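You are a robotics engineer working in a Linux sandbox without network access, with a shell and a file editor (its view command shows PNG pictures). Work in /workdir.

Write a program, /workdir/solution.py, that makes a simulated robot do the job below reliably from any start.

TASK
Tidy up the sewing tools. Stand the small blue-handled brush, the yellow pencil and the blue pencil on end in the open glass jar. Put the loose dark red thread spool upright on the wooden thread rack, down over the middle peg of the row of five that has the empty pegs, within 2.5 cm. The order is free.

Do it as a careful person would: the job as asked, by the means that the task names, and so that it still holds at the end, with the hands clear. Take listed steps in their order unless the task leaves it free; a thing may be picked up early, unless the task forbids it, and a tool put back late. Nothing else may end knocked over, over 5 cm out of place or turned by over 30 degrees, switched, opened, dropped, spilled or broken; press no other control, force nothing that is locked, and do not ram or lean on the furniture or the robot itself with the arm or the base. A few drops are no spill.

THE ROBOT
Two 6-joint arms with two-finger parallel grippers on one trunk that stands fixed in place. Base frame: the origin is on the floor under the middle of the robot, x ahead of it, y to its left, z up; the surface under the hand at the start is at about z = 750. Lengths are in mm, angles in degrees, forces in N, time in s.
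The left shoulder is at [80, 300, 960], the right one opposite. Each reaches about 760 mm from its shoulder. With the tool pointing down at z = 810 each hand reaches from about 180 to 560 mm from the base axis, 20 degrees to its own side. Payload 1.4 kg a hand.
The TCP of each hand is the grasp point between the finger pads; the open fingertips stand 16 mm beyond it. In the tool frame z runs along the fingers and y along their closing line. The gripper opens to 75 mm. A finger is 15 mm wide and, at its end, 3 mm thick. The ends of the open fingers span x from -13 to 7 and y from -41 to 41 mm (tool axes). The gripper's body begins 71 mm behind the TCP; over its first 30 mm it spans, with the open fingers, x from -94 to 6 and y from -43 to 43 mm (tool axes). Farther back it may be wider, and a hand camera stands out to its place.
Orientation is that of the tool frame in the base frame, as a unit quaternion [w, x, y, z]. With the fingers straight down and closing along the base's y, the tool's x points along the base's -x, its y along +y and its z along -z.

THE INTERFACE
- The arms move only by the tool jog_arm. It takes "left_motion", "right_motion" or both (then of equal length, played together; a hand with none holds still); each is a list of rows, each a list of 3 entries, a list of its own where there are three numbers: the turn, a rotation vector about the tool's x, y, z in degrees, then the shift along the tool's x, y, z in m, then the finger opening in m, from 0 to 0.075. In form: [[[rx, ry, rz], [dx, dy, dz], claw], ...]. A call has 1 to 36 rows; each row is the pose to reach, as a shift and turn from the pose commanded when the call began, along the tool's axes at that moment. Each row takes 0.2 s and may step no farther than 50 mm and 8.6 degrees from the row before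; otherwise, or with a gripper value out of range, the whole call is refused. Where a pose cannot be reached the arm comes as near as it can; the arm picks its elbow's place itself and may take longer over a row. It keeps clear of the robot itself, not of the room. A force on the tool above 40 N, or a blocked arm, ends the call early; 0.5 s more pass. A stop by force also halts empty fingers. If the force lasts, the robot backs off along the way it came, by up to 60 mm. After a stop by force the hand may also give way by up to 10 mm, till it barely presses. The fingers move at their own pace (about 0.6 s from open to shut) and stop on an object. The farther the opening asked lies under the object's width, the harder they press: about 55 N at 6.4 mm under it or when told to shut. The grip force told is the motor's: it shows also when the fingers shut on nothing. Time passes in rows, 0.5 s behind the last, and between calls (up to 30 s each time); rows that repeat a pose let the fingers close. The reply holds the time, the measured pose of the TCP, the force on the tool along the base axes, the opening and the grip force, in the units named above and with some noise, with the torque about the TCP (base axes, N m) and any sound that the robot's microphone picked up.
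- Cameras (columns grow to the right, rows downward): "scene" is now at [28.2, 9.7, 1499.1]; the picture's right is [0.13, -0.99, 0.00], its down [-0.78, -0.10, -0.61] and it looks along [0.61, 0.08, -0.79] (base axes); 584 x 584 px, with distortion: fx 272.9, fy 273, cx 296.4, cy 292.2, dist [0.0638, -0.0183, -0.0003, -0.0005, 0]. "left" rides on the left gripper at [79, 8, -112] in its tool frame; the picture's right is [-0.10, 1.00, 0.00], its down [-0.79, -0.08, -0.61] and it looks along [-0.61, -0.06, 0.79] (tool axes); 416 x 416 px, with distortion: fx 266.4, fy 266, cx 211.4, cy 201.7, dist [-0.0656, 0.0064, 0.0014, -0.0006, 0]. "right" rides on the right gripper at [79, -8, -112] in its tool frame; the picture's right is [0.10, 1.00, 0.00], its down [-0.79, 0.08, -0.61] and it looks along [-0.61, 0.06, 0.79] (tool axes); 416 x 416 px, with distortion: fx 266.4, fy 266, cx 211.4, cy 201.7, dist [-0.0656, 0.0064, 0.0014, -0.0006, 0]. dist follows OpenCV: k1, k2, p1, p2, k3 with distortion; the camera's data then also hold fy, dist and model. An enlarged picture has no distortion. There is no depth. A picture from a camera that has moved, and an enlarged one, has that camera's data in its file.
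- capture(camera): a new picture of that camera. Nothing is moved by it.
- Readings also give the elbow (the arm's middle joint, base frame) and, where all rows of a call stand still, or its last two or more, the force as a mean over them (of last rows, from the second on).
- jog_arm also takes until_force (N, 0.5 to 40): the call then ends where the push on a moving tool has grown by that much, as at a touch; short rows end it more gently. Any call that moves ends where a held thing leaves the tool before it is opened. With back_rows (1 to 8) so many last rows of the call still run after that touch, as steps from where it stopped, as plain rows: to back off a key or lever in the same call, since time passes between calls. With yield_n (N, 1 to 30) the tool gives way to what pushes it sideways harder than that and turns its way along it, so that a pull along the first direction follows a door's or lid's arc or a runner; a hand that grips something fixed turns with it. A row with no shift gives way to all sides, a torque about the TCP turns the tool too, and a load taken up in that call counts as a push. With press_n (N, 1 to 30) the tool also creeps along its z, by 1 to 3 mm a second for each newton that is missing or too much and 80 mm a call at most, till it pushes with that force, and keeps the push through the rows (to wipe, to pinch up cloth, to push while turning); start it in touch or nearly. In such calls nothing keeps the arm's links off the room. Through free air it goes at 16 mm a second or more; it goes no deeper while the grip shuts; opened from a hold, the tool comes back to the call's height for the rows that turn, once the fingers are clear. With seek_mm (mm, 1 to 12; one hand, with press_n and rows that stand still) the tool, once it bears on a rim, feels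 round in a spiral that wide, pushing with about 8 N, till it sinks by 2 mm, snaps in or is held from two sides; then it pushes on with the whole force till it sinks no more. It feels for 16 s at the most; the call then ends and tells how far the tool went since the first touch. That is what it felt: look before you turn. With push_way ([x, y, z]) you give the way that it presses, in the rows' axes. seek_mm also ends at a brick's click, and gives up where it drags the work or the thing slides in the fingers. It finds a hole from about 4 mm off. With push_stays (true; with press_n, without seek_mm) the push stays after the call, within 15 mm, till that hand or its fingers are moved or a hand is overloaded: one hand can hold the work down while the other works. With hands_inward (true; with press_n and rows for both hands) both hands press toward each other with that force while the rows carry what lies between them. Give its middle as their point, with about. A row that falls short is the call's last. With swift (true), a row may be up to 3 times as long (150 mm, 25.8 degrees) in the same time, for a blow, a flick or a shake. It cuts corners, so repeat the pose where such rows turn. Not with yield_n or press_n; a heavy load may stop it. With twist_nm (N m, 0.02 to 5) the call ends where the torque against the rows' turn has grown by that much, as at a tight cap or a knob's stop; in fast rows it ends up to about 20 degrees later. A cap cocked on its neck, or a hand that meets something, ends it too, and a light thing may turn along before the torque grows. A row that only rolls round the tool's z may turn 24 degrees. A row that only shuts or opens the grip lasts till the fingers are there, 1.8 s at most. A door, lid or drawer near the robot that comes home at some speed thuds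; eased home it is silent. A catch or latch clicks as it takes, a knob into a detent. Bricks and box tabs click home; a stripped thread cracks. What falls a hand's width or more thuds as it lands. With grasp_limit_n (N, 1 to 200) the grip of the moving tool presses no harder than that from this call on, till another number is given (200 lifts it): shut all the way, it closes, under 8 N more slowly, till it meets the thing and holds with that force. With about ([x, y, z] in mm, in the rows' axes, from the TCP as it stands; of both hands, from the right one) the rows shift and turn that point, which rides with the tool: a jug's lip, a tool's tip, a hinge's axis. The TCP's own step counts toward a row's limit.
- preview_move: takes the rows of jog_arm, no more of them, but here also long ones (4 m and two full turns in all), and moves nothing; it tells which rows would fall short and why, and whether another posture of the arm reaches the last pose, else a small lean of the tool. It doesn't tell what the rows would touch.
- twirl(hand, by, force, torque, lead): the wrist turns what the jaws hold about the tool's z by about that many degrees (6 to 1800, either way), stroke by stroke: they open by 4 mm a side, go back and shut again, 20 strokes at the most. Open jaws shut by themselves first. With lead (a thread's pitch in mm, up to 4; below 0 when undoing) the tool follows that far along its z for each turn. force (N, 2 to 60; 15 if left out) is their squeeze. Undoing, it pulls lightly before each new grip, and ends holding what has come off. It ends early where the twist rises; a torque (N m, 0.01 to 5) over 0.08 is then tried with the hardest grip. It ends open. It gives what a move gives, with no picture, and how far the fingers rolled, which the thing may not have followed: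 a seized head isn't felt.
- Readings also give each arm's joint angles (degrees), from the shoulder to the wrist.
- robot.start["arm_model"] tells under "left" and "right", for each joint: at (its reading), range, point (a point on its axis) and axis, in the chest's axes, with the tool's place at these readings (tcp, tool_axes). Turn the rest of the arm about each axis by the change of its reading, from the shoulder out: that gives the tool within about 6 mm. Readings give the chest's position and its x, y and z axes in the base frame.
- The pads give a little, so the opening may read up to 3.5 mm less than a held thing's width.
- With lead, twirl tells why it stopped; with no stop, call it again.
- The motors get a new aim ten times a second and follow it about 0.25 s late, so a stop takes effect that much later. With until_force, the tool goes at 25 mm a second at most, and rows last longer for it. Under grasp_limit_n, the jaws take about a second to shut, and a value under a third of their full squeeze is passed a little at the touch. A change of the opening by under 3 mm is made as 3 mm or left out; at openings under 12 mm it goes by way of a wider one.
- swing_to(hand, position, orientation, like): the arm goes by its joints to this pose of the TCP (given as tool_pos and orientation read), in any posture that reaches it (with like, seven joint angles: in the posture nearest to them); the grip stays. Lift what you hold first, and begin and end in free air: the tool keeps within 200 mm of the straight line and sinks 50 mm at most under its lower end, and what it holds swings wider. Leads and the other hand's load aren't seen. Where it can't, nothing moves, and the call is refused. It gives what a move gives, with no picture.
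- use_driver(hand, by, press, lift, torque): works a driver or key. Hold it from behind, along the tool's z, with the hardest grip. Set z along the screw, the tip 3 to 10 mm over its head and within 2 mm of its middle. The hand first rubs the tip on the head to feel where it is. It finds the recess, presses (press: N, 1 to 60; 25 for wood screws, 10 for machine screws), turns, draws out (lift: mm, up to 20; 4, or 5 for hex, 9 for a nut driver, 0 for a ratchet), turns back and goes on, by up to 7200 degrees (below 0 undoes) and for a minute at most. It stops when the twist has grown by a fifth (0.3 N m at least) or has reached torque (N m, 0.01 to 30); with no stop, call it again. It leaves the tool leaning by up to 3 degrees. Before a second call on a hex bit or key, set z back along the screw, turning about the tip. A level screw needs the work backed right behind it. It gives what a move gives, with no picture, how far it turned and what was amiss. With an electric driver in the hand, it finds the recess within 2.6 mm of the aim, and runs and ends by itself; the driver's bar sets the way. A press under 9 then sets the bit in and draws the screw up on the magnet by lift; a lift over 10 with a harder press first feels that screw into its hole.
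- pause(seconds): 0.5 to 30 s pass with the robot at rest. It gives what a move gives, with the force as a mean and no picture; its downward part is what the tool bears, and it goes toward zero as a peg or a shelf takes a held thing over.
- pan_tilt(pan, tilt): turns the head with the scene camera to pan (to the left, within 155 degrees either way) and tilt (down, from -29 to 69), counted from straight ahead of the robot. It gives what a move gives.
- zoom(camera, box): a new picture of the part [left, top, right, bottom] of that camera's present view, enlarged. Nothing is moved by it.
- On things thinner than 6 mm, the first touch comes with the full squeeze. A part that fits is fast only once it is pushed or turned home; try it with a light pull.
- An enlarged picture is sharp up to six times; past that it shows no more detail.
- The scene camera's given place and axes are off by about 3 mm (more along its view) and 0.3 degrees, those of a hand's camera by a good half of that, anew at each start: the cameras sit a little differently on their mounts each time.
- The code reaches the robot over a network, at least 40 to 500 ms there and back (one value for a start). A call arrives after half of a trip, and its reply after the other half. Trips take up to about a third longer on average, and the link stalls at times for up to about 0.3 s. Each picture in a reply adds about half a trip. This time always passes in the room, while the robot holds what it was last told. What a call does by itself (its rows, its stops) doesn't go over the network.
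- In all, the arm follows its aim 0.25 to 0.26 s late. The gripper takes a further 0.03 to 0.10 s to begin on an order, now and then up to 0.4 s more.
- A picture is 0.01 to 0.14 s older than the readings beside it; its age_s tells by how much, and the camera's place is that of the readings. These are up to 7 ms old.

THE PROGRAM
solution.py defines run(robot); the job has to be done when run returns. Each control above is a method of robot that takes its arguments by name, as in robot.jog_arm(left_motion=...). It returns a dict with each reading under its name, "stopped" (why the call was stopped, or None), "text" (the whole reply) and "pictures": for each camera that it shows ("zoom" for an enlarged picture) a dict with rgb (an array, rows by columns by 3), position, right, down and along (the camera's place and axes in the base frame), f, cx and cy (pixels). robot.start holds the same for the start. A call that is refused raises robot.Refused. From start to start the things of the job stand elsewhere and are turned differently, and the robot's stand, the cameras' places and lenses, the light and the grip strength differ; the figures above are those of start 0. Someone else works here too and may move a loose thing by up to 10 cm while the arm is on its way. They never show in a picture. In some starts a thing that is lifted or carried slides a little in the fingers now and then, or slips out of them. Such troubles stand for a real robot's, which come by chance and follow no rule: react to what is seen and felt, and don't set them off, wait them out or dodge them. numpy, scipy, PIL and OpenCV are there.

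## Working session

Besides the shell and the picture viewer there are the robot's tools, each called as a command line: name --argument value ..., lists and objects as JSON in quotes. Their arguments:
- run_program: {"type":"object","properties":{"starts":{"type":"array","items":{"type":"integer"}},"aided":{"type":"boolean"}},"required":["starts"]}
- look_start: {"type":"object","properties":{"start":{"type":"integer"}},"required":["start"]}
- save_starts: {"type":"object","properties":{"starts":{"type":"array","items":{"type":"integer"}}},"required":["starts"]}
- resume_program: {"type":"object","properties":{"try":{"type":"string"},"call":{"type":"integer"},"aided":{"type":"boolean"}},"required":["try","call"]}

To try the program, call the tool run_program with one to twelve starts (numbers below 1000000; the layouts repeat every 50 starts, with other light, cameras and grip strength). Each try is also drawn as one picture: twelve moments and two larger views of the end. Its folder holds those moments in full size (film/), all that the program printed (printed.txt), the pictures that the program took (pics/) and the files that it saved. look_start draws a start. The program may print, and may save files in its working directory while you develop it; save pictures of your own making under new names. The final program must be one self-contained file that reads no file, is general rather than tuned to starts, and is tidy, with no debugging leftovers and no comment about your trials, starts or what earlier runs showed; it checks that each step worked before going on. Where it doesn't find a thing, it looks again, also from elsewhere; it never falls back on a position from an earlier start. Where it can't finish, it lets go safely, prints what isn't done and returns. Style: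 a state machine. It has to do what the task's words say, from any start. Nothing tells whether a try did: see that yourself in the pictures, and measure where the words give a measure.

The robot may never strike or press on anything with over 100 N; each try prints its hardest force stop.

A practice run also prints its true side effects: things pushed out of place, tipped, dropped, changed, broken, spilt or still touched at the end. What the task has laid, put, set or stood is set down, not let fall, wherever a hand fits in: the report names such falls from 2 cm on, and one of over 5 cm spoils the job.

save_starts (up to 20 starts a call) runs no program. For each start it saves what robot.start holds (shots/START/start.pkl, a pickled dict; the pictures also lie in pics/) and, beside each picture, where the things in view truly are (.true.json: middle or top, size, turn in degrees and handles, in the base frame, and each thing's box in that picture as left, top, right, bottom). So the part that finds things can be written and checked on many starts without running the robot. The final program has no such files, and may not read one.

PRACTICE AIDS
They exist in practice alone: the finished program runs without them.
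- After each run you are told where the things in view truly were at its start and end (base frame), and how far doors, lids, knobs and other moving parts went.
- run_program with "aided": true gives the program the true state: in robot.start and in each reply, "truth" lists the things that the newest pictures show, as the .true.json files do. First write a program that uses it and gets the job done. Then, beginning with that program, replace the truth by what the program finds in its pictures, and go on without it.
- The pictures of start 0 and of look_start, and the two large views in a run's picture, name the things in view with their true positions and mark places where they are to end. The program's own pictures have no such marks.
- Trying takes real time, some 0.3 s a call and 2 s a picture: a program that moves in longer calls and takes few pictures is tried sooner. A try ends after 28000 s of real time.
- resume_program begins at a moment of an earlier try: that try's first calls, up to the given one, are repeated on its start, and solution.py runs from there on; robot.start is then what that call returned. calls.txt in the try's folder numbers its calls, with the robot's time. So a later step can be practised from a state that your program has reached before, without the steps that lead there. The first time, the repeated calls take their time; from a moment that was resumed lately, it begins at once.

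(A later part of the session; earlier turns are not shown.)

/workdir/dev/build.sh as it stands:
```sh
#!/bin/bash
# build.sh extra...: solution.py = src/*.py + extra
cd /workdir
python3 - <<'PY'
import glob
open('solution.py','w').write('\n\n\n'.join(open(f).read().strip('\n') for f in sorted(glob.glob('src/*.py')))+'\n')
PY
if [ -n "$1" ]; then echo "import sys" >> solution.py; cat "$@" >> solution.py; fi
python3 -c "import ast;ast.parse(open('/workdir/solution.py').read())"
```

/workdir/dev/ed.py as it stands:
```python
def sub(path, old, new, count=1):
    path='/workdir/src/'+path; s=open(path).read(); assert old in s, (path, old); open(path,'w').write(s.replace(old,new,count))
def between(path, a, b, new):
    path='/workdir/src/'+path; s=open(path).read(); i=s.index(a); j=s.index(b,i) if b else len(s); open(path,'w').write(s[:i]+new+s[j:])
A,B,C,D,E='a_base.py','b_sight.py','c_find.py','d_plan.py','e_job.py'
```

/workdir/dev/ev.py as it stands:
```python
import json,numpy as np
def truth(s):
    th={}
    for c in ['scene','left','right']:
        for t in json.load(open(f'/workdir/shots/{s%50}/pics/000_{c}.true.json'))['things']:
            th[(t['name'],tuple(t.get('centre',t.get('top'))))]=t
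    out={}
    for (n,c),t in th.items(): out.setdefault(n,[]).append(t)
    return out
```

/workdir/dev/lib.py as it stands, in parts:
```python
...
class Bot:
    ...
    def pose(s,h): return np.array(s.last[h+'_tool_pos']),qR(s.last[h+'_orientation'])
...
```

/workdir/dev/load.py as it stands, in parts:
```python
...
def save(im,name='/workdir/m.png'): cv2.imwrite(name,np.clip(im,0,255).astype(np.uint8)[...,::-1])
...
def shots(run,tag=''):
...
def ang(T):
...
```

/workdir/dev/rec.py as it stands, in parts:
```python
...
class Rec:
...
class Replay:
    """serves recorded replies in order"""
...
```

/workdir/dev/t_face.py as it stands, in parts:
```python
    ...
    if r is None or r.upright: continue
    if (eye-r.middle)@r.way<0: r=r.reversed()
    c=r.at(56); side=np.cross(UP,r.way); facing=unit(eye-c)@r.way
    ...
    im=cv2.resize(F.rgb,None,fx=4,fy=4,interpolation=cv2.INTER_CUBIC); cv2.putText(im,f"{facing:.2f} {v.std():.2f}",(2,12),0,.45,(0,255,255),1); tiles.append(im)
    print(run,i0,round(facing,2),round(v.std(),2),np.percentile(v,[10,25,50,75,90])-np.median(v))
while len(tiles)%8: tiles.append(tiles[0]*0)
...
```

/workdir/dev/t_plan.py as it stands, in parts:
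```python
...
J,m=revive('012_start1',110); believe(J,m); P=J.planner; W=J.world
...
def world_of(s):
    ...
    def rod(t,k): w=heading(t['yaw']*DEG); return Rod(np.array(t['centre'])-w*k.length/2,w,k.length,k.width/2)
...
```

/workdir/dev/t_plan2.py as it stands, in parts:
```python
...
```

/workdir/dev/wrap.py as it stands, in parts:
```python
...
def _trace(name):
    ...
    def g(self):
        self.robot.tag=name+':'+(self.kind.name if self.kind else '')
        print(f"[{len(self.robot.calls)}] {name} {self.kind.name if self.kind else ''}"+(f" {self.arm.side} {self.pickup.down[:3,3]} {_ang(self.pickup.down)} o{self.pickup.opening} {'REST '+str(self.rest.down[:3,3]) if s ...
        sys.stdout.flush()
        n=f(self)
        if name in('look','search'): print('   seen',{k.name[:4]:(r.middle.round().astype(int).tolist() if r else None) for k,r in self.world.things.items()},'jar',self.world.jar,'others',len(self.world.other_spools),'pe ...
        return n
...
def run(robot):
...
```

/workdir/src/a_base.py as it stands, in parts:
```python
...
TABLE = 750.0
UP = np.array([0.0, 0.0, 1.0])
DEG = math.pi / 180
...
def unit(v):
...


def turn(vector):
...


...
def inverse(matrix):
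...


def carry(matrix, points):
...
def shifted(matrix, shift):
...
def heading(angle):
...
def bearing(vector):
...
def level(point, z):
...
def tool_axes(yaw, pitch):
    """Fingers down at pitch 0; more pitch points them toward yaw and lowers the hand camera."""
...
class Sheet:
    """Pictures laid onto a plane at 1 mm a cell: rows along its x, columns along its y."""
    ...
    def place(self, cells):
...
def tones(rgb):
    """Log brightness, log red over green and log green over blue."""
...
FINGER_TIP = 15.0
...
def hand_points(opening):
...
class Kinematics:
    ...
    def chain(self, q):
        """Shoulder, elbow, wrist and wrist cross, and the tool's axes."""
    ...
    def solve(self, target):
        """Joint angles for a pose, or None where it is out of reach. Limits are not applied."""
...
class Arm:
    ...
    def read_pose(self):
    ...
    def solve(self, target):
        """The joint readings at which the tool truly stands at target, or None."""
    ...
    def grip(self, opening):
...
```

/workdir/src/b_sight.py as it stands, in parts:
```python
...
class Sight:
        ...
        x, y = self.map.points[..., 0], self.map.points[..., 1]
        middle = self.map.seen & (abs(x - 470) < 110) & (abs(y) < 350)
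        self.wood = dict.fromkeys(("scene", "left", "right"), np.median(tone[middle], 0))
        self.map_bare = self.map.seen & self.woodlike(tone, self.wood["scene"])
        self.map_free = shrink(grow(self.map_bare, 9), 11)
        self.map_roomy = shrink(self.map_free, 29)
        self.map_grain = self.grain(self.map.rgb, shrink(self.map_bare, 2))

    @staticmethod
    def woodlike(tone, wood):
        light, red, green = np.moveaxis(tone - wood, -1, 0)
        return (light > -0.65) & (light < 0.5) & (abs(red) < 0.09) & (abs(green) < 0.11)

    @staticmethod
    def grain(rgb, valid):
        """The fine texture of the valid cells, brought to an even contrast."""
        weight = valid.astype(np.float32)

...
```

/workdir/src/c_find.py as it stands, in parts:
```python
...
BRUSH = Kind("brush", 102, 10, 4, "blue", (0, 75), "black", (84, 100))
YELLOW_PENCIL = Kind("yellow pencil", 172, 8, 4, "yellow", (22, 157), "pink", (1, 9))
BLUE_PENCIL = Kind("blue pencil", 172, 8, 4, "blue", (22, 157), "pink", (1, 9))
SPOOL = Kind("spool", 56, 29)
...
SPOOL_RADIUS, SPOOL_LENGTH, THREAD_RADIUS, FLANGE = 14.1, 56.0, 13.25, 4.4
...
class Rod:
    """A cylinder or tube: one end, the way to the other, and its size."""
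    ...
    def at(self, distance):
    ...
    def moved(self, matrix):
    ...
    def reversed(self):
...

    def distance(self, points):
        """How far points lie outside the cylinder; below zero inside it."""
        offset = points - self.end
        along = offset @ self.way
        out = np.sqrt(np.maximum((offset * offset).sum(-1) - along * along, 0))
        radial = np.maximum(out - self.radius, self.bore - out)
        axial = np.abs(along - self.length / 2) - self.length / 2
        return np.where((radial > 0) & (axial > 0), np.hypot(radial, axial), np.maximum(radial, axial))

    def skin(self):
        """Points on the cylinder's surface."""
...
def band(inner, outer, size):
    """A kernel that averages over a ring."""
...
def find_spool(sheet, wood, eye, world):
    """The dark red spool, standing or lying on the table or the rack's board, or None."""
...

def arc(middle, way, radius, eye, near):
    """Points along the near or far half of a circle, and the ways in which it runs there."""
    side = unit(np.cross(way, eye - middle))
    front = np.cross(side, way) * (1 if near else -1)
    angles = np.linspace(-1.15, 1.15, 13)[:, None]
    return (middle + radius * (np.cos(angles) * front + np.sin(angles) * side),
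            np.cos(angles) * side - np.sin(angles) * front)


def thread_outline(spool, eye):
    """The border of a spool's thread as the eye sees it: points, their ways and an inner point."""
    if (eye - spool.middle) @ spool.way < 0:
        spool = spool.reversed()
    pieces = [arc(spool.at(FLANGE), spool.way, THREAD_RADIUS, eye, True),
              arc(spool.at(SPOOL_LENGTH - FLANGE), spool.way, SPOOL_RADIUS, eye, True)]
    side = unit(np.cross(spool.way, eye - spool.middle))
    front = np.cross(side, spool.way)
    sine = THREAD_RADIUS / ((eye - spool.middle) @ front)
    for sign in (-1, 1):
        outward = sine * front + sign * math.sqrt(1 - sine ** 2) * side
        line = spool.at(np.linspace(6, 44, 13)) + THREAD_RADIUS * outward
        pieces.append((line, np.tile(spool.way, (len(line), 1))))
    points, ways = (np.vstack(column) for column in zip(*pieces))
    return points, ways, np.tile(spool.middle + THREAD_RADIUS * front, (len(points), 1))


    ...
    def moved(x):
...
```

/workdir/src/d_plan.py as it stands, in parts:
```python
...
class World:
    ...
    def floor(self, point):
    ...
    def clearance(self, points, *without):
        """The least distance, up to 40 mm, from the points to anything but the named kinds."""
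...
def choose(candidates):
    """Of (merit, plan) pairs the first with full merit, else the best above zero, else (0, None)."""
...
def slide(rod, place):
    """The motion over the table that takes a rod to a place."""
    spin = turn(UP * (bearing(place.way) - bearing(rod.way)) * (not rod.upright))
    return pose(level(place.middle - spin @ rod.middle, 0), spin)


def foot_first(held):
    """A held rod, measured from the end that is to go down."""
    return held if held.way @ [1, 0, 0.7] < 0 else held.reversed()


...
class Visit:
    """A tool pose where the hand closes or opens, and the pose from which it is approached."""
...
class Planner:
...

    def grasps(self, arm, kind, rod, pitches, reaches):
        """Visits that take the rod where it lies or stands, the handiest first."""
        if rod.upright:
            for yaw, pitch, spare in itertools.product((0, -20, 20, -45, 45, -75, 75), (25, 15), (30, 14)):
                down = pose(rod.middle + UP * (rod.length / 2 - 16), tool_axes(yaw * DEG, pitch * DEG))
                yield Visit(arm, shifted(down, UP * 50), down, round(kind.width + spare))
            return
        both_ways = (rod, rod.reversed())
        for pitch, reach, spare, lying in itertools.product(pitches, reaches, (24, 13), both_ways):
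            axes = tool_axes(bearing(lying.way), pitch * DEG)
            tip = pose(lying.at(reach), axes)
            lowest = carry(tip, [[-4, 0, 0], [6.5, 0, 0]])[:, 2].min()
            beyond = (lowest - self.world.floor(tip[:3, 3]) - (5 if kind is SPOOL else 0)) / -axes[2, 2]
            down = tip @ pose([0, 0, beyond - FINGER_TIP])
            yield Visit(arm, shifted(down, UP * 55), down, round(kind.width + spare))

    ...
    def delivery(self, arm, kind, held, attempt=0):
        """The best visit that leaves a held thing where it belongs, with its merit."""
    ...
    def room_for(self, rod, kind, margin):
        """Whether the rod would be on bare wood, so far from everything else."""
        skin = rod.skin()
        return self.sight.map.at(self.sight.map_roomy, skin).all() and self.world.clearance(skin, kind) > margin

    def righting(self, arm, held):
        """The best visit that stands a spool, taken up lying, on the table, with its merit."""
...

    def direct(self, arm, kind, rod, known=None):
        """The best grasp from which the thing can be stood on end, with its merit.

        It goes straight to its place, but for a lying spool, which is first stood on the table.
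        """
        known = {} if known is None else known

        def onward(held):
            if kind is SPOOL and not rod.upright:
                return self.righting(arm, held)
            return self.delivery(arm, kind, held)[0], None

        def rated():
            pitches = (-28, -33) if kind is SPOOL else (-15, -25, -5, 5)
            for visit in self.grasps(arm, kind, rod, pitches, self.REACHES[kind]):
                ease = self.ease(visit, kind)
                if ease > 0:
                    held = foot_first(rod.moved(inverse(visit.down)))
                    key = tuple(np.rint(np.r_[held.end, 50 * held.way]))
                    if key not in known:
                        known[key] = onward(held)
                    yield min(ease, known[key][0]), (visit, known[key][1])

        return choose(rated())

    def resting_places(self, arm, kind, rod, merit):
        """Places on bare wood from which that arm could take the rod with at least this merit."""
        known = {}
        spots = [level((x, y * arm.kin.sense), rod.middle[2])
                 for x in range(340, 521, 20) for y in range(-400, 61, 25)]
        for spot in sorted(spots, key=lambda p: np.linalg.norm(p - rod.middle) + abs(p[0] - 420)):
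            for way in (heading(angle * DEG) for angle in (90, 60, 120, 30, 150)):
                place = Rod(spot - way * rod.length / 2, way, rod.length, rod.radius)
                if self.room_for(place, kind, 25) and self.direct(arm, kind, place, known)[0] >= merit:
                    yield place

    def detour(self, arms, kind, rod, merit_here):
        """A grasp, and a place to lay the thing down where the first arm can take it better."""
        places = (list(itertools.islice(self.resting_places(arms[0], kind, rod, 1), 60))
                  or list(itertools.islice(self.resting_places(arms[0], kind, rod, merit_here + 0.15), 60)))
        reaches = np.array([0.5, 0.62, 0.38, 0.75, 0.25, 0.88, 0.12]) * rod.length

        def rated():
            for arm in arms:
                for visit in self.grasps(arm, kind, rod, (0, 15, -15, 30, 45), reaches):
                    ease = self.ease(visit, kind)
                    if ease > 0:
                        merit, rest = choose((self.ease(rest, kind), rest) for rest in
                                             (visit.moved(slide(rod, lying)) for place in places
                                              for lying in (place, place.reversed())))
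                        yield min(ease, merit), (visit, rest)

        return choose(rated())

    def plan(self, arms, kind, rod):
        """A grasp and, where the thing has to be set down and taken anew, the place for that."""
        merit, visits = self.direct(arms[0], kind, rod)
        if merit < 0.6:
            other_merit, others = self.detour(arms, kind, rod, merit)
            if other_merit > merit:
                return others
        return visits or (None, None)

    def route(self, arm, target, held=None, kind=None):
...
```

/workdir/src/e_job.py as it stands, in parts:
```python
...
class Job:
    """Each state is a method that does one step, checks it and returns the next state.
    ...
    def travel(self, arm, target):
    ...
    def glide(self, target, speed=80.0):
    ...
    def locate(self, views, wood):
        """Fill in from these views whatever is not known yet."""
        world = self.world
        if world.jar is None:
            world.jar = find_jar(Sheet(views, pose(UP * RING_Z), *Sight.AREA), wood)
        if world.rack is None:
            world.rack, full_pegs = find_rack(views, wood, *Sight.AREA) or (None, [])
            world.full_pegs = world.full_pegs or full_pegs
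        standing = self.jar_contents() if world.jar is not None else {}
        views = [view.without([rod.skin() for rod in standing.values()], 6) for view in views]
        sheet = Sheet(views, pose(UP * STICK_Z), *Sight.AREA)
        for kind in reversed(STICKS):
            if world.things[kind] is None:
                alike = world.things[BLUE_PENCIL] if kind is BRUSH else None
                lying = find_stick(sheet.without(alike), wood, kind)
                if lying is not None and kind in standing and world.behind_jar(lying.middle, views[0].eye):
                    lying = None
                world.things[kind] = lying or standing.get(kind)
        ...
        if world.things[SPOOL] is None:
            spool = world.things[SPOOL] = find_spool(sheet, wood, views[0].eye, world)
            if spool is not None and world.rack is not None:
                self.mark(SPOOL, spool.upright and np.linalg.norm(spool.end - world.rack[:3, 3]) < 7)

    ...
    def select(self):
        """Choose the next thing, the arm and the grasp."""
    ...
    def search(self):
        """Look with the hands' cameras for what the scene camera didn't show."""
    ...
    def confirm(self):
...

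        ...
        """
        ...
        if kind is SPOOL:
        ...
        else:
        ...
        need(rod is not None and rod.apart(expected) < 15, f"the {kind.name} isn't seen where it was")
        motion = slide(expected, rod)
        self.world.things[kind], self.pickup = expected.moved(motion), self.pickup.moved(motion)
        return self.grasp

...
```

View /workdir/m.png

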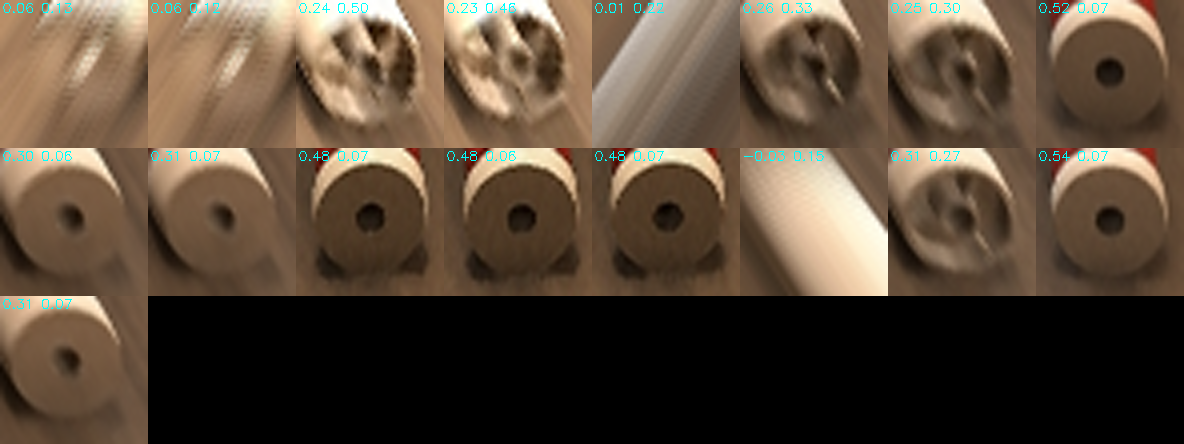

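```bash
cd /workdir && python3 - <<'EOF'
exec(open('dev/ed.py').read())
sub(C,'''def arc(middle, way''','''def from_plain_end(views, spool):
    """A lying spool, measured from its plain foot. Its top has spokes; one of the two faces the views."""
    spool = spool.toward(views[0].eye - spool.middle)
    plane = pose(spool.at(SPOOL_LENGTH), np.c_[np.cross(UP, spool.way), UP, spool.way])
    face = tones(Sheet(views, plane, (-12, 13), (-12, 13)).rgb)[..., 0]
    return spool if face[band(6.5, 10.5, 12) > 0].std() > 0.16 else spool.reversed()


def arc(middle, way''')
sub(C,'''    def distance(self, points):''','''    def toward(self, way):
        """The same rod, measured from the end that makes it point that way."""
        return self if self.way @ way >= 0 else self.reversed()

    def distance(self, points):''')
sub(C,'''    if (eye - spool.middle) @ spool.way < 0:
        spool = spool.reversed()
''','''    spool = spool.toward(eye - spool.middle)
''')
sub(D,'''    return held if held.way @ [1, 0, 0.7] < 0 else held.reversed()
''','''    return held.toward([-1, 0, -0.7])
''')
sub(E,'''            spool = world.things[SPOOL] = find_spool(sheet, wood, views[0].eye, world)
''','''            spool = find_spool(sheet, wood, views[0].eye, world)
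            world.things[SPOOL] = spool if spool is None or spool.upright else from_plain_end(views, spool)
''')
sub(E,'''        motion = slide(expected, rod)
''','''        motion = slide(expected, rod.toward(expected.way))
''')
between(D,'    def direct(self','    def resting_places(','''    def direct(self, arm, kind, rod, known=None):
        """The best grasp from which the thing can be stood on end, with its merit.

        It goes straight to its place, but for a lying spool. That is first stood on the table,
        and only from where the scene camera can tell its foot from its top.
        """
        known = {} if known is None else known
        fallen = kind is SPOOL and not rod.upright
        if fallen and abs(unit(self.sight.map_eye[:3, 3] - rod.middle) @ rod.way) < 0.24:
            return 0.0, None

        def rated():
            pitches = (-28, -33) if fallen else (-15, -25, -5, 5)
            for visit in self.grasps(arm, kind, rod, pitches, self.REACHES[kind], not fallen):
                ease = self.ease(visit, kind)
                if ease > 0:
                    held = foot_first(rod.moved(inverse(visit.down)))
                    key = tuple(np.rint(np.r_[held.end, 50 * held.way]))
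                    if key not in known:
                        known[key] = self.righting(arm, held) if fallen else self.delivery(arm, kind, held)
                    merit, onward = known[key]
                    yield min(ease, merit), (visit, onward if fallen else None)

        return choose(rated())

''')
sub(D,'''    def grasps(self, arm, kind, rod, pitches, reaches):
''','''    def grasps(self, arm, kind, rod, pitches, reaches, either_end=True):
''')
sub(D,'''        both_ways = (rod, rod.reversed())
        for pitch, reach, spare, lying in itertools.product(pitches, reaches, (24, 13), both_ways):
''','''        ways_round = (rod, rod.reversed()) if either_end else (rod,)
        for pitch, reach, spare, lying in itertools.product(pitches, reaches, (24, 13), ways_round):
''')
sub(D,'''            for way in (heading(angle * DEG) for angle in (90, 60, 120, 30, 150)):
''','''            for angle, sign in itertools.product((90, 60, 120, 30, 150), (1, -1)):
                way = sign * heading(angle * DEG)
''')
sub(D,'''        places = (list(itertools.islice(self.resting_places(arms[0], kind, rod, 1), 60))
                  or list(itertools.islice(self.resting_places(arms[0], kind, rod, merit_here + 0.15), 60)))
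''','''        def first_places(merit):
            return list(itertools.islice(self.resting_places(arms[0], kind, rod, merit), 120))

        places = first_places(1) or first_places(merit_here + 0.15)
''')
sub(D,'''                        merit, rest = choose((self.ease(rest, kind), rest) for rest in
                                             (visit.moved(slide(rod, lying)) for place in places
                                              for lying in (place, place.reversed())))
''','''                        rests = (visit.moved(slide(rod, place)) for place in places)
                        merit, rest = choose((self.ease(rest, kind), rest) for rest in rests)
''')
sub(D,'''        return self.sight.map.at(self.sight.map_roomy, skin).all() and self.world.clearance(skin, kind) > margin
''','''        return (self.sight.map.at(self.sight.map_roomy, skin).all()
                and self.world.clearance(skin, kind) > margin)
''')
s=open('dev/t_face.py').read()
s=s.replace("    if (eye-r.middle)@r.way<0","    print(from_plain_end(views,r).way,end=' '); \n    if (eye-r.middle)@r.way<0").replace(",np.percentile(v,[10,25,50,75,90])-np.median(v)","")
open('dev/t_face.py','w').write(s)
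EOF
python3 dev/t_face.py '016*'; python3 dev/t_plan2.py 015_start1 10; python3 dev/t_plan.py 5 0 8
```

```text
[-0.59  0.81  0.  ] 016_start1 52 -0.03 0.15
[-0. -1. -0.] 016_start1 72 0.31 0.27
[0.67 0.74 0.  ] 016_start2 52 0.54 0.07
[0. 1. 0.] 016_start2 71 0.31 0.07
rack [499.42 117.47 762.  ]
[403.  65.] 75 gap 40 ('l', (-105, 0), 1) (array([420.,  75., 770.]), (-120, 0), 1) 2.1s
[550. 388.] 7 gap 40 ('l', (7, 15), 1) (array([420., 402., 771.]), (-90, 15), 1) 2.4s
[339. 320.] 164 gap 40 ('l', (-16, -28), 1) (array([480., 330., 798.]), (4, 54), 1) 0.0s
[444.  60.] 120 gap 6 ('l', (-60, 15), 1) (array([412.,  36., 771.]), (60, 15), 1) 2.2s
[511. 289.] 50 gap 37 ('l', (50, 0), 1) (array([420., 307., 770.]), (90, 0), 1) 2.3s
[434. 419.] 67 gap 40 ('l', (-113, -28), np.float64(0.73)) (array([480., 330., 798.]), (4, 54), 1) 0.1s
[515. 291.] 33 gap 40 ('l', (33, 0), 1) (array([420., 307., 770.]), (90, 0), 1) 2.2s
[435. 100.] 96 gap 24 ('l', (-84, 15), 1) (array([421., 102., 771.]), (-120, 15), 1) 2.3s
[570. 396.] 15 gap 40 ('l', (15, 15), 1) (array([420., 398., 771.]), (90, 15), 1) 2.6s
[421. 195.] 58 gap 29 ('l', (-122, -28), 1) (array([480., 330., 798.]), (4, 54), 1) 0.0s
 0 r 1.0 (56, 0) rest             NONE [ 565. -202.] -76         r 1.0 (82, 5)                  l 1.0 (-20, 25)                10.3s
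 1 r 1.0 (-34, -15)               r 1.0 (-90, -15)               r 1.0 (71, 30) rest            l 1.0 (0, 25)                  3.0s
 2 r 1.0 (42, -5)                 r 1.0 (-9, 0) rest             r 1.0 (74, 0) rest             l 1.0 (0, 25)                  5.0s
 3 l 1.0 (-41, 0) rest            r 1.0 (13, -5)                 r 1.0 (-1, 5)                  l 1.0 (0, 25)                  11.2s
 4 r 1.0 (-76, -15)               r 0.6 (-61, 5)                 r 1.0 (103, -15)               l 1.0 (0, 25)                  0.3s
 5 r 1.0 (52, 15) rest            r 1.0 (78, -15)                r 1.0 (-98, -15)               l 1.0 (0, 25)                  6.8s
 6 r 0.7 (-95, -25)               r 1.0 (-24, 0) rest            r 1.0 (84, 0) rest             l 1.0 (0, 25)                  4.2s
 7 r 1.0 (2, 0) rest              r 1.0 (-19, 5)                 r 1.0 (6, 0) rest              l 1.0 (0, 25)                  9.1s
```

```bash
cd /workdir && cat > /tmp/dbg.py <<'EOF'
src=open('/workdir/dev/t_plan.py').read(); import sys; sys.argv=['',5,0,0]; exec(src)
world_of(0); W.things[BRUSH]=None; k=YELLOW_PENCIL; w=heading(-76*DEG); rod=W.things[k]=Rod(np.array([565,-202,754.])-w*86,w,172,4)
print(len(list(itertools.islice(P.resting_places(J.right,k,rod,1),120))))
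for arm in (J.right,J.left):
  for v in P.grasps(arm,k,rod,(0,15,-15,30,45),np.array([0.5,0.88,0.12])*172):
    if v.opening>25:
        room=min(arm.kin.room(arm.solve(p)) for p in (v.down,v.over)); gap=min(W.clearance(carry(p,hand_points(v.opening)),k) for p in (v.down,v.over))
        if room>-8: print(arm.side[0],v.down[:2,3].round(),ang(v.down),round(room),round(gap),round(P.ease(v,k),2),end=' | ')
EOF
python3 /tmp/dbg.py
```

```text
120
r [ 565. -202.] (-76, 0) -5 -1 0.0 | r [ 565. -202.] (104, 0) 2 -1 0.0 | r [ 549. -139.] (104, 0) -6 35 0.0 | r [ 549. -139.] (-76, 0) 2 -1 -0.42 | r [ 581. -265.] (104, 0) -1 -1 0.0 | r [ 564. -199.] (-76, 15) 1 1 0.0 | r [ 566. -205.] (104, 15) -3 0 0.0 | r [ 580. -262.] (-76, 15) -6 14 0.0 | r [ 550. -142.] (104, 15) 1 19 0.0 | r [ 548. -135.] (-76, 15) -3 7 0.0 | r [ 564. -199.] (104, -15) -1 2 0.0 | r [ 550. -142.] (-76, -15) 0 -1 0.0 | r [ 580. -262.] (104, -15) 6 -1 -0.46 | r [ 563. -195.] (-76, 30) -1 6 0.0 | r [ 579. -259.] (-76, 30) 4 1 -0.06 | r [ 551. -145.] (104, 30) 0 4 0.0 | r [ 578. -255.] (-76, 45) 5 -1 -0.47 | 
```

```bash
cd /workdir && export OMP_NUM_THREADS=1 OPENBLAS_NUM_THREADS=1; (for s in 11 12; do python3 dev/t_plan.py $s 0 22;python3 dev/t_plan.py $s 23 30; done > /tmp/p1.txt 2>&1 &) ; (for s in 13 14; do python3 dev/t_plan.py $s 0 22; python3 dev/t_plan.py $s 23 30; done > /tmp/p2.txt 2>&1); sleep 20; cat /tmp/p1.txt /tmp/p2.txt | wc -l; grep -hE "NONE| 0\.[0-3] " /tmp/p1.txt /tmp/p2.txt | cut -c1-125
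```

```text
116
 1 r 1.0 (-34, -15)               NONE [ 611. -333.] 90          r 1.0 (71, 30) rest            l 1.0 (0, 25)                
25 r 1.0 (-39, -15)               NONE [ 574. -395.] 80          r 1.0 (94, 5)                  l 1.0 (0, 25)                
27 r 1.0 (-81, -15)               NONE [ 618. -252.] -68         r 1.0 (79, -5)                 l 1.0 (0, 25)                
 0 r 1.0 (56, 15) rest            r 1.0 (-76, -15)               r 0.9 (-98, -25)               NONE [643. 309.] 0           
 1 r 1.0 (146, -15)               NONE [ 592. -248.] 90          r 1.0 (71, -5)                 l 1.0 (0, 25)                
13 NONE [599. -42.] 147           r 1.0 (3, 5)                   r 1.0 (82, -5)                 l 1.0 (0, 25)                
21 r 1.0 (-22, -15)               NONE [ 643. -381.] -98         r 1.0 (90, -15)                l 1.0 (0, 25)                
26 r 1.0 (7, 30) rest             r 1.0 (28, 30) rest            r 1.0 (10, 0) rest             l 0.1 (0, 25)                
 1 r 1.0 (146, -15)               NONE [ 589. -381.] 90          r 1.0 (71, 30) rest            l 1.0 (0, 25)                
18 r 1.0 (-85, -15)               r 1.0 (27, 15) rest            NONE [599. -81.] -81           l 0.1 (0, 25)                
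23 NONE [620. -64.] 66            r 1.0 (-12, 15) rest           r 1.0 (66, -15)                l 1.0 (0, 25)                
 9 r 1.0 (-88, -25)               r 1.0 (68, -5)                 l 1.0 (-76, 0) rest            NONE [636. 242.] 0           
18 r 1.0 (-85, -15)               r 1.0 (27, 0) rest             r 0.1 (99, 45) rest            l 1.0 (0, 25)                
```

```bash
cd /workdir && cat > dev/t_moves.py <<'EOF'
import glob,re,sys,math
n=0
for f in sorted(glob.glob('/workdir/runs/'+sys.argv[1]+'/out.txt')):
    last=None; handled=set(); n+=1
    for l in open(f):
        m=re.match(r'\[\d+\] (lay_down|release|show|aim) (\w{4})',l)
        if m: handled.add(m[2])
        m=re.search(r"seen (\{.*\})",l)
        if m:
            d=eval(m[1])
            for k,v in d.items():
                if last and v and last.get(k) and k not in handled and v[2]<780 and last[k][2]<780 and math.dist(v,last[k])>25: print(f.split('/')[3],k,last[k][:2],'->',v[:2],round(math.dist(v,last[k])),'r',round(math.hypot(*v[:2])))
            last=d; handled=set()
print(n,'runs')
EOF
python3 dev/t_moves.py '01[0-4]*'
```

```text
012_start0 brus [686, 2] -> [648, 114] 118 r 658
012_start0 brus [648, 114] -> [677, 4] 114 r 677
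012_start0 yell [559, -141] -> [556, -197] 56 r 590
012_start0 brus [677, 4] -> [647, 115] 115 r 657
012_start1 brus [371, -58] -> [417, -16] 62 r 417
012_start16 yell [417, -352] -> [388, -295] 64 r 487
012_start3 brus [365, 28] -> [329, 100] 80 r 344
013_start12 blue [469, -4] -> [421, 6] 49 r 421
013_start12 blue [421, 6] -> [396, 57] 57 r 400
013_start13 yell [497, -287] -> [418, -265] 82 r 495
013_start4 yell [487, -334] -> [570, -334] 83 r 661
013_start51 blue [533, -90] -> [479, -118] 61 r 493
013_start7 brus [331, -41] -> [404, -261] 232 r 481
014_start14 yell [489, -340] -> [530, -372] 52 r 648
014_start17 blue [399, 54] -> [464, 25] 71 r 465
014_start21 brus [366, -159] -> [379, -244] 86 r 451
014_start22 spoo [548, 265] -> [504, 312] 64 r 593
34 runs
```

```bash
cd /workdir && python3 - <<'EOF'
exec(open('dev/ed.py').read())
between(D,'    def grasps(self','    @staticmethod\n    def standing','''    def grasps(self, arm, kind, rod, pitches, reaches, rolls=(0,), either_end=True):
        """Visits that take the rod where it lies or stands, the handiest first."""
        if rod.upright:
            for yaw, pitch, spare in itertools.product((0, -20, 20, -45, 45, -75, 75), pitches, (30, 14)):
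                down = pose(rod.middle + UP * (rod.length / 2 - 16), tool_axes(yaw * DEG, pitch * DEG))
                yield Visit(arm, shifted(down, UP * 50), down, round(kind.width + spare))
            return
        ways_round = (rod, rod.reversed()) if either_end else (rod,)
        spares = (13,) if any(rolls) else (24, 13)
        for roll, pitch, reach, spare, lying in itertools.product(rolls, pitches, reaches, spares, ways_round):
            axes = turn(lying.way * roll * DEG) @ tool_axes(bearing(lying.way), pitch * DEG)
            tip = pose(lying.at(reach), axes)
            corners = list(itertools.product((-4, 6.5), (-kind.width / 2 - 3, kind.width / 2 + 3), [0]))
            height = carry(tip, corners)[:, 2].min() - self.world.floor(tip[:3, 3])
            beyond = (height - (5 if kind is SPOOL else 0)) / -axes[2, 2]
            down = tip @ pose([0, 0, beyond - FINGER_TIP])
            yield Visit(arm, shifted(down, UP * 55), down, round(kind.width + spare))

''')
sub(D,'''            pitches = (-28, -33) if fallen else (-15, -25, -5, 5)
            for visit in self.grasps(arm, kind, rod, pitches, self.REACHES[kind], not fallen):
''','''            pitches = (25, 15) if rod.upright else (-28, -33) if fallen else (-15, -25, -5, 5)
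            for visit in self.grasps(arm, kind, rod, pitches, self.REACHES[kind], either_end=not fallen):
''')
between(D,'    def resting_places(','    def plan(self','''    def resting_places(self, arm, kind, rod, merit):
        """Places on bare wood from which that arm could take the rod with at least this merit."""
        known = {}
        height = rod.length / 2 if rod.upright else rod.radius
        spots = [level((x, y * arm.kin.sense), TABLE + height)
                 for x in range(340, 521, 20) for y in range(-400, 61, 25)]
        ways = [sign * heading(angle * DEG) for angle in (90, 60, 120, 30, 150) for sign in (1, -1)]
        for spot in sorted(spots, key=lambda p: np.linalg.norm(p - rod.middle) + abs(p[0] - 420)):
            for way in [UP] if rod.upright else ways:
                place = Rod(spot - way * rod.length / 2, way, rod.length, rod.radius)
                if self.room_for(place, kind, 25) and self.direct(arm, kind, place, known)[0] >= merit:
                    yield place

    def detour(self, arms, kind, rod, merit_here):
        """A grasp, and a place to set the thing down where the first arm can take it better.

        For what is out of reach otherwise, the hand leans sideways as well.
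        """
        def first_places(merit):
            return list(itertools.islice(self.resting_places(arms[0], kind, rod, merit), 120))

        def rated(rolls):
            for arm in arms:
                for visit in self.grasps(arm, kind, rod, (0, 15, -15, 30, 45), reaches, rolls):
                    ease = self.ease(visit, kind)
                    if ease > 0:
                        rests = (visit.moved(slide(rod, place)) for place in places)
                        merit, rest = choose((self.ease(rest, kind), rest) for rest in rests)
                        yield min(ease, merit), (visit, rest)

        places = first_places(1) or first_places(merit_here + 0.15)
        reaches = np.array([0.5, 0.62, 0.38, 0.75, 0.25, 0.88, 0.12]) * rod.length
        best = choose(rated((0,)))
        if max(best[0], merit_here) < 0.25:
            best = choose(itertools.chain([best], rated((12, -12, 22, -22))))
        return best

''')
sub(D,'''    """The motion over the table that takes a rod to a place."""
    spin = turn(UP * (bearing(place.way) - bearing(rod.way)) * (not rod.upright))
    return pose(level(place.middle - spin @ rod.middle, 0), spin)
''','''    """The shift, and the turn about the vertical, that take a rod to a place."""
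    spin = turn(UP * (bearing(place.way) - bearing(rod.way)) * (not rod.upright))
    return pose(place.middle - spin @ rod.middle, spin)
''')
EOF
cat > dev/t_plan3.py <<'EOF'
src=open('/workdir/dev/t_plan.py').read(); import sys; sys.argv=['',5,0,0]; exec(src)
for s,k,x,y,a in [(0,1,565,-202,-76),(1,1,611,-333,90),(25,1,574,-395,80),(27,1,618,-252,-68),(0,3,643,309,0),(1,1,592,-248,90),(13,0,599,-42,147),(21,1,643,-381,-98),(18,2,599,-81,-81),(23,0,620,-64,66),(9,3,636,242,0),(1,1,660,-340,90)]:
    world_of(s); kind=J.ORDER[k]
    for o in J.ORDER[:k]: W.things[o]=None
    w=heading(a*DEG); rod=W.things[kind]=Rod(np.array([x,y,754.])-w*kind.length/2,w,kind.length,kind.width/2) if k<3 else Rod(np.array([x,y,750.]),UP,56,14.1)
    t=time.time(); v,rest=P.plan((J.left,J.right) if k==3 else (J.right,J.left),kind,rod)
    print(s,kind.name,x,y,a,v and (v.arm.side[0],ang(v.down),'roll',round(math.asin(v.down[2,1])/DEG),round(P.ease(v,kind),2)),rest and rest.down[:3,3].round(),'%.1fs'%(time.time()-t))
EOF
python3 dev/t_plan3.py
```

```text
0 yellow pencil 565 -202 -76 ('r', (-76, 0), 'roll', 12, 1) [ 423. -200.  766.] 2.2s
1 yellow pencil 611 -333 90 ('r', (-90, 0), 'roll', 12, 1) [ 417. -325.  766.] 1.5s
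25 yellow pencil 574 -395 80 ('r', (-100, 0), 'roll', 12, 1) [ 417. -400.  766.] 2.3s
27 yellow pencil 618 -252 -68 ('r', (-68, 15), 'roll', 12, 1) [ 416. -248.  767.] 1.7s
0 spool 643 309 0 ('l', (0, 30), 'roll', 0, 1) [420. 300. 790.] 0.4s
1 yellow pencil 592 -248 90 ('r', (-90, 0), 'roll', 12, 1) [ 417. -250.  766.] 1.7s
13 brush 599 -42 147 ('r', (-33, 30), 'roll', 12, 1) [443. -70. 769.] 10.1s
21 yellow pencil 643 -381 -98 ('r', (-98, 0), 'roll', 22, 0.5) [ 415. -375.  767.] 2.5s
18 blue pencil 599 -81 -81 ('r', (-81, 0), 'roll', 22, 1) [416. -78. 767.] 3.1s
23 brush 620 -64 66 ('r', (66, 15), 'roll', -22, 1) [ 434. -105.  769.] 8.0s
9 spool 636 242 0 ('l', (20, 30), 'roll', 0, 1) [420. 250. 790.] 0.4s
1 yellow pencil 660 -340 90 ('r', (-90, 0), 'roll', 22, 0.5) [ 415. -350.  767.] 1.7s
```

```bash
cd /workdir && cat > dev/m_far.py <<'EOF'
def main(robot):
    J=Job(robot); P=J.planner
    rng=np.random.default_rng(int(abs(robot.start['pictures']['scene']['position'][0])*100))
    J.attempts[BLUE_PENCIL]=99
    todo=[YELLOW_PENCIL,BRUSH]; select=Job.select
    def sel(self):
        while todo:
            k=todo.pop(0); rod=self.world.things[k]
            places=[]
            for x in ((640,620) if k is YELLOW_PENCIL else (600,620,580)):
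                for y in ((-380,-350) if k is YELLOW_PENCIL else (-60,-90,-120,-280,-300)):
                    for sg in (1,-1):
                        w=sg*heading((90+(0 if k is YELLOW_PENCIL else -15))*DEG); pl=Rod(np.array([x,y,754.])-w*k.length/2,w,k.length,k.width/2)
                        if self.world.clearance(pl.skin(),k)>25 and P.sight.map.at(P.sight.map_free,pl.skin()).all(): places.append(pl)
            m,vs=choose((min(P.ease(v,k),P.ease(v.moved(slide(rod,pl)),k))*2,(v,v.moved(slide(rod,pl)))) for pl in places for v in P.grasps(self.right,k,rod,(0,15,-15),np.array([.5,.3,.7])*k.length,(22,-22)))
            print('   harness',k.name,m)
            if vs: self.kind=k; self.arm=self.right; self.pickup,self.rest=vs; return self.approach
        return select(self)
    Job.select=sel
    aim=Job.aim; first=[True]
    def tip(self):
        if not first: return aim(self)
        first.pop(); a=self.arm
        yaw=rng.uniform(-70,-40); p=np.array([rng.uniform(410,440),self.world.rack[1,3]+rng.uniform(170,200),TABLE+48])
        print('   laying it over at',p,yaw)
        self.travel(a,pose(p+UP*50,tool_axes(yaw*DEG,-25*DEG))); self.glide(pose(p-UP*8,tool_axes(yaw*DEG,-25*DEG)))
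        a.grip(70); self.held=None; self.glide(shifted(a.pose,UP*70)); robot.pause(seconds=3)
        return self.look
    Job.aim=tip
    J.run()
EOF
sed -i 's/o{self.pickup.opening}/roll {round(math.asin(self.pickup.down[2,1])\/DEG)} o{self.pickup.opening}/' dev/wrap.py
dev/build.sh dev/wrap.py dev/m_far.py
```

```text
(no output)
```

run_program --starts '[1,2]'

```text
start 1: the program ran to its end; ended at 587 s after 292 calls; force stops 0; side effects: none; picture: runs/017_start1/film.png
truly, at the start (base frame, mm): lint brush middle [364.0, -58.0, 753.0], turned -34.0 degrees; button jar middle [658.0, -227.0, 796.0], turned 140.0 degrees; pencil middle [531.0, -91.0, 754.0], turned 71.0 degrees; pencil middle [546.0, -291.0, 754.0], turned 90.0 degrees; thread spool middle [500.0, 260.0, 778.0], turned 90.0 degrees; free thread peg top [498.0, 120.0, 762.0], turned -90.0 degrees; thread spool middle [420.0, 500.0, 778.0], turned 90.0 degrees; thread spool middle [542.0, 200.0, 790.0], turned 129.0 degrees; thread spool middle [542.0, 160.0, 790.0], turned 46.0 degrees; thread spool middle [542.0, 120.0, 790.0], turned -161.0 degrees; thread spool middle [498.0, 40.0, 790.0], turned -61.0 degrees; thread stand middle [520.0, 120.0, 773.0], turned -90.0 degrees; thread spool middle [542.0, 80.0, 790.0], turned -27.0 degrees; thread spool middle [420.0, 600.0, 778.0], turned 90.0 degrees; thread spool middle [542.0, 40.0, 790.0], turned -136.0 degrees; bobbin middle [618.0, 135.0, 760.0], turned 90.0 degrees
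truly, at the end (base frame, mm): lint brush middle [668.0, -225.0, 807.0], turned -5.0 degrees; button jar middle [658.0, -227.0, 796.0], turned 140.0 degrees; pencil middle [531.0, -91.0, 754.0], turned 71.0 degrees; pencil middle [667.0, -218.0, 831.0], turned 37.0 degrees; thread spool middle [498.0, 120.0, 790.0], turned 79.0 degrees; free thread peg top [498.0, 120.0, 762.0], turned -90.0 degrees; thread spool middle [420.0, 500.0, 778.0], turned 90.0 degrees; thread spool middle [420.0, 600.0, 778.0], turned 90.0 degrees; monitor middle [535.0, -780.0, 962.0], turned 90.0 degrees
truly, parts that move: bobbin box lid turns from 0 (shut) to 120 (open) degrees: -0 at the start, -0 to -0 on the way, -0 at the end; remote button one slides from 0 (shut) to 2 (open) mm: -0 at the start, -0 to -0 on the way, -0 at the end; remote button two slides from 0 (shut) to 2 (open) mm: -0 at the start, -0 to -0 on the way, -0 at the end; red clip jaw turns from 0 (shut) to 32 (open) degrees: -0 at the start, -0 to -0 on the way, -0 at the end; stitch length dial turns from 0 (shut) to 240 (open) degrees: 150 at the start, 150 to 150 on the way, 150 at the end; handwheel turns from 0 (shut) to 360 (open) degrees: 0 at the start, 0 to 0 on the way, 0 at the end; stitch dial turns from 0 (shut) to 180 (open) degrees: 0 at the start, 0 to 0 on the way, 0 at the end; green clip jaw turns from 0 (shut) to 32 (open) degrees: -0 at the start, -0 to -0 on the way, -0 at the end

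start 2: the program ran to its end; ended at 575 s after 297 calls; force stops 0; side effects: none; picture: runs/017_start2/film.png
truly, at the start (base frame, mm): lint brush middle [333.0, -77.0, 753.0], turned 42.0 degrees; button jar middle [652.0, -204.0, 796.0], turned 175.0 degrees; pencil middle [416.0, 17.0, 754.0], turned -106.0 degrees; pencil middle [502.0, -355.0, 754.0], turned -9.0 degrees; thread spool middle [500.0, 260.0, 778.0], turned 90.0 degrees; free thread peg top [498.0, 120.0, 762.0], turned -90.0 degrees; thread spool middle [420.0, 500.0, 778.0], turned 90.0 degrees; thread spool middle [542.0, 200.0, 790.0], turned 129.0 degrees; thread spool middle [542.0, 160.0, 790.0], turned 46.0 degrees; thread spool middle [542.0, 120.0, 790.0], turned -161.0 degrees; thread stand middle [520.0, 120.0, 773.0], turned -90.0 degrees; thread spool middle [498.0, 40.0, 790.0], turned -61.0 degrees; thread spool middle [542.0, 80.0, 790.0], turned -27.0 degrees; thread spool middle [420.0, 600.0, 778.0], turned 90.0 degrees; thread spool middle [542.0, 40.0, 790.0], turned -136.0 degrees; bobbin middle [618.0, 135.0, 760.0], turned 90.0 degrees
truly, at the end (base frame, mm): lint brush middle [656.0, -194.0, 804.0], turned -132.0 degrees; button jar middle [652.0, -204.0, 796.0], turned 176.0 degrees; pencil middle [416.0, 17.0, 754.0], turned -106.0 degrees; pencil middle [664.0, -198.0, 831.0], turned 46.0 degrees; thread spool middle [498.0, 120.0, 790.0], turned 60.0 degrees; free thread peg top [498.0, 120.0, 762.0], turned -90.0 degrees; thread spool middle [420.0, 500.0, 778.0], turned 90.0 degrees; thread spool middle [420.0, 600.0, 778.0], turned 90.0 degrees; monitor middle [535.0, -780.0, 962.0], turned 90.0 degrees
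truly, parts that move: bobbin box lid turns from 0 (shut) to 120 (open) degrees: -0 at the start, -0 to -0 on the way, -0 at the end; remote button one slides from 0 (shut) to 2 (open) mm: -0 at the start, -0 to -0 on the way, -0 at the end; remote button two slides from 0 (shut) to 2 (open) mm: -0 at the start, -0 to -0 on the way, -0 at the end; power switch turns from -14 (shut) to 14 (open) degrees: 14 at the start, 14 to 14 on the way, 14 at the end; handwheel turns from 0 (shut) to 360 (open) degrees: 0 at the start, 0 to 0 on the way, 0 at the end; remote back button slides from 0 (shut) to 2 (open) mm: -0 at the start, -0 to -0 on the way, -0 at the end; remote next button slides from 0 (shut) to 2 (open) mm: -0 at the start, -0 to -0 on the way, -0 at the end; remote ok button slides from 0 (shut) to 2 (open) mm: -0 at the start, -0 to -0 on the way, -0 at the end
```

```bash
cd /workdir && for s in 1 2; do echo == $s; grep -E "harness|approach|gripped|miss|Setback|CHANGED|done:|All four|Trace|Error" runs/017_start$s/out.txt | cut -c1-120 | head -40; done
```

```text
== 1
   harness yellow pencil 2
[40] approach yellow pencil right [ 542.3 -288.7  766.5] (-90, 0) roll 22 o21 REST [ 634.9 -380.   766.5]
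   miss [-1.9 -0.   8.3] [-3.1, -0.3, 6.9]
   gripped 5.5
   miss [2.1 0.5 5.3] [0.5, -0.1, 3.8]
   harness brush 1.0200121144157541
[60] approach brush right [369.1 -51.7 768. ] (-34, 15) roll -22 o23 REST [573.5 -92.4 768. ]
   miss [-1.2 -1.4  7.9] [0.5, -0.9, 5.1]
   gripped 8.8
[82] approach brush right [574.4 -94.9 766.2] (75, 30) roll 0 o34 REST [ 420.  -107.1  767.2]
   miss [-4.2 -0.5  5.5] [-5.2, -2.1, 4.5]
   gripped 8.6
[104] approach brush right [ 421.6 -144.   765.5] (-90, -15) roll 0 o34 
Setback in confirm: the brush isn't seen where it was
[117] approach brush right [ 354.8 -114.3  765.5] (91, -15) roll 0 o34 
   miss [-1.8 -2.8  7. ] [-0.8, 1.5, 6.9]
   gripped 9.1
[147] approach yellow pencil right [ 637.6 -379.9  766.5] (-90, 0) roll 22 o21 REST [ 414.9 -375.   766.5]
   miss [-2.   0.4  7.6] [-6.8, 0.9, 4.2]
   gripped 5.2
   miss [ 4.2 -1.3  6.7] [-0.4, 0.3, 6.5]
[167] approach yellow pencil right [ 428.4 -330.6  765.5] (90, -15) roll 0 o32 
   miss [-2.6 -0.4  6.5] [-1.9, 0.7, 6.1]
   gripped 6.0
[197] approach spool left [506.4 259.3 790. ] (0, 25) roll 0 o59 
   gripped 27.8
[219] approach spool left [420.1 291.6 770. ] (-66, 0) roll 0 o53 REST [420. 300. 770.]
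   gripped 28.1
[240] approach spool left [415.5 314.9 770.1] (90, -28) roll 0 o53 REST [480.3 330.  797.6]
   gripped 27.6
[261] approach spool left [478.9 327.6 790. ] (0, 25) roll 0 o59 
   gripped 27.6
Not done: blue pencil
== 2
   harness yellow pencil 2
[40] approach yellow pencil right [ 500.6 -348.5  766.5] (-9, 0) roll -22 o21 REST [ 634.9 -380.   766.5]
   miss [-0.8  0.2  6.4] [1.2, 0.2, 4.5]
   gripped 5.3
   miss [ 1.4 -0.7  5.2] [-2.8, 0.5, 3.1]
   harness brush 2
[61] approach brush right [305.7 -93.  766.9] (43, 0) roll -22 o23 REST [ 575.  -118.7  766.9]
   miss [-1.  -1.1  8.8] [0.1, -1.8, 8.3]
   gripped 9.7
   miss [ 9.2  3.6 15.3] [-1.1, -0.4, 4.4]
[83] approach brush right [ 581.5 -127.4  766.2] (85, 30) roll 0 o34 REST [ 440.  -120.8  767.2]
Setback in confirm: the brush isn't seen where it was
[98] approach brush right [ 583.1 -127.9  766.2] (85, 30) roll 0 o34 REST [ 440.  -120.8  767.2]
   miss [-1.  -0.1  5.3] [-1.1, -0.8, 4.2]
   gripped 8.7
[120] approach brush right [ 441.6 -119.4  765.5] (-90, -15) roll 0 o34 
   miss [-2.7 -0.6  6.5] [-3.2, -2.3, 6.6]
   gripped 8.9
[150] approach yellow pencil right [ 638.9 -378.9  766.5] (-90, 0) roll 22 o21 REST [ 414.9 -375.   766.5]
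   miss [-1.2  1.2  7.1] [-1.7, -0.6, 4.6]
   gripped 5.3
   miss [ 4.7 -1.5  6.2] [-1.1, 0.2, 6.6]
[170] approach yellow pencil right [ 428.5 -333.3  765.5] (90, -15) roll 0 o32 
   miss [-2.5 -1.7  5.9] [-2.7, 0.2, 6.5]
   gripped 5.5
[200] approach spool left [498.9 259.1 790. ] (0, 25) roll 0 o59 
   gripped 27.9
[221] approach spool left [415.7 320.2 770. ] (-42, 0) roll 0 o53 REST [420. 325. 770.]
   gripped 27.7
[242] approach spool left [411.8 341.  770.1] (90, -28) roll 0 o53 REST [480.3 330.  797.6]
   gripped 27.6
[263] approach spool left [483.7 330.7 790. ] (0, 25) roll 0 o59 
   gripped 27.6
Not done: blue pencil
```

```bash
cd /workdir && sed -n '/\[61\]/,/\[83\]/p' runs/017_start2/out.txt | cut -c1-150; python3 - <<'EOF'
exec(open('/workdir/dev/load.py').read())
C=pickle.load(open('/workdir/runs/017_start2/rec.pkl','rb'))['calls']
J=Job(Replay('/workdir/runs/017_start2')); print(np.degrees(J.right.kin.limits).round().tolist())
for i in range(66,74):
    c=C[i]; r=c['reply']
    if c['name']=='jog_arm' and 'right_motion' in c['args']: print(i,c['tag'],len(c['args']['right_motion']),np.round(np.array(c['args']['right_motion'][-1][1])*1000),r['right_tool_pos'],r['right_joint angles'],r['right_force'],r['stopped'],r['text'].split('\n')[0][:90])
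    else: print(i,c['name'])
EOF
```

```text
[61] approach brush right [305.7 -93.  766.9] (43, 0) roll -22 o23 REST [ 575.  -118.7  766.9]
[62] confirm brush
   confirm 1.0
[63] grasp brush
   miss [-1.  -1.1  8.8] [0.1, -1.8, 8.3]
   gripped 9.7
[67] lay_down brush
   miss [ 9.2  3.6 15.3] [-1.1, -0.4, 4.4]
[72] look brush
   seen {'brus': [585, -82, 754], 'yell': [642, -377, 754], 'blue': [412, 14, 754], 'spoo': [496, 257, 778]} jar [ 649.1 -205.9  750. ] others 1 pegs 
[83] select brush
[[-148.0, 173.0], [-88.0, 118.0], [2.0, 175.0], [-88.0, 88.0], [2.0, 178.0], [-118.0, 118.0]]
66 grasp:brush 7 [-10. -26. -65.] [303.0, -81.5, 820.1] [51.5, 31.1, 0.0, 105.1, 44.7, 111.7, 10.2] [0.1, 0.7, -1.8] None clock: 140.0
67 lay_down:brush 17 [-180. -185.   88.] [575.0, -107.9, 825.6] [28.2, 59.6, 0.0, 54.4, 46.5, 104.4, -49.6] [0.6, 0.4, 1.2] None clock: 144.0
68 lay_down:brush 10 [ 5. 26. 56.] [584.7, -104.5, 784.4] [28.1, 62.9, 0.0, 58.3, 36.6, 104.9, -49.5] [-1.1, -0.4, 4.4] None clock: 146.6
69 lay_down:brush 3 [0. 0. 0.] [584.5, -104.2, 784.0] [28.2, 62.8, 0.0, 58.7, 36.1, 104.9, -49.5] [3.1, 1.9, 0.0] None clock: 148.1
70 swing_to
71 lay_down:brush 6 [  0. -17. -49.] [575.1, -107.8, 825.8] [28.2, 59.2, 0.0, 55.2, 45.8, 104.3, -49.7] [-0.4, -0.6, -1.3] None clock: 150.6
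72 look:brush 36 [ 432.  148. -277.] [230.2, -476.0, 1001.7] [-46.0, -8.4, 0.0, 106.5, 68.6, 89.5, -1.9] [4.3, -1.8, 2.3] None clock: 158.4
73 look:brush 2 [ 1. -0. -0.] [230.2, -476.0, 1001.6] [-46.0, -8.3, 0.0, 106.6, 68.6, 89.5, -1.9] [3.1, -1.1, 1.2] None clock: 159.3
```

```bash
cd /workdir && python3 - <<'EOF'
exec(open('/workdir/dev/load.py').read())
C=pickle.load(open('/workdir/runs/017_start2/rec.pkl','rb'))['calls']
for i in (68,69):
    print([l[:260] for l in C[i]['reply']['text'].split('\n') if not l.startswith(('left_','right_','chest','head','clock'))])
J=Job(Replay('/workdir/runs/017_start2')); K=J.right.kin
R=C[67]['reply']; J.right.reply=R; T=J.right.read_pose()
for row in C[68]['args']['right_motion'][::3]:
    P=T@pose(np.array(row[1])*1000,turn(np.radians(row[0]))); print(P[:3,3],np.degrees(K.solve(P)))
S=shots('017_start2','look'); ids=[i for i in sorted(S) if i>72][:8]
sh=Sheet([S[i].view for i in ids],pose(UP*754),(480,740),(-300,40)); save(cv2.resize(sh.rgb[::-1,::-1],None,fx=1.5,fy=1.5))
EOF
```

```text
["right joints allow a turn about the tool's z of: [170.0, -60.0]"]
["right hand out of reach, approached as far as the arm can: row 1 (row 1: the arm can't take that pose from this posture; short by 0.0 mm and 3.0 degrees)", "right joints allow a turn about the tool's z of: [170.0, -60.0]"]
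[ 573.41 -108.79  819.2 ] [ 28.2   60.18  54.66  46.31 104.5  -49.41]
[ 573.71 -109.85  797.83] [ 28.22  61.6   57.06  42.36 104.96 -49.45]
[ 573.7  -109.91  771.02] [ 28.24  63.85  59.04  37.95 105.04 -49.49]
[ 573.66 -109.94  764.35] [ 28.25  64.48  59.41  36.92 105.06 -49.5 ]
```

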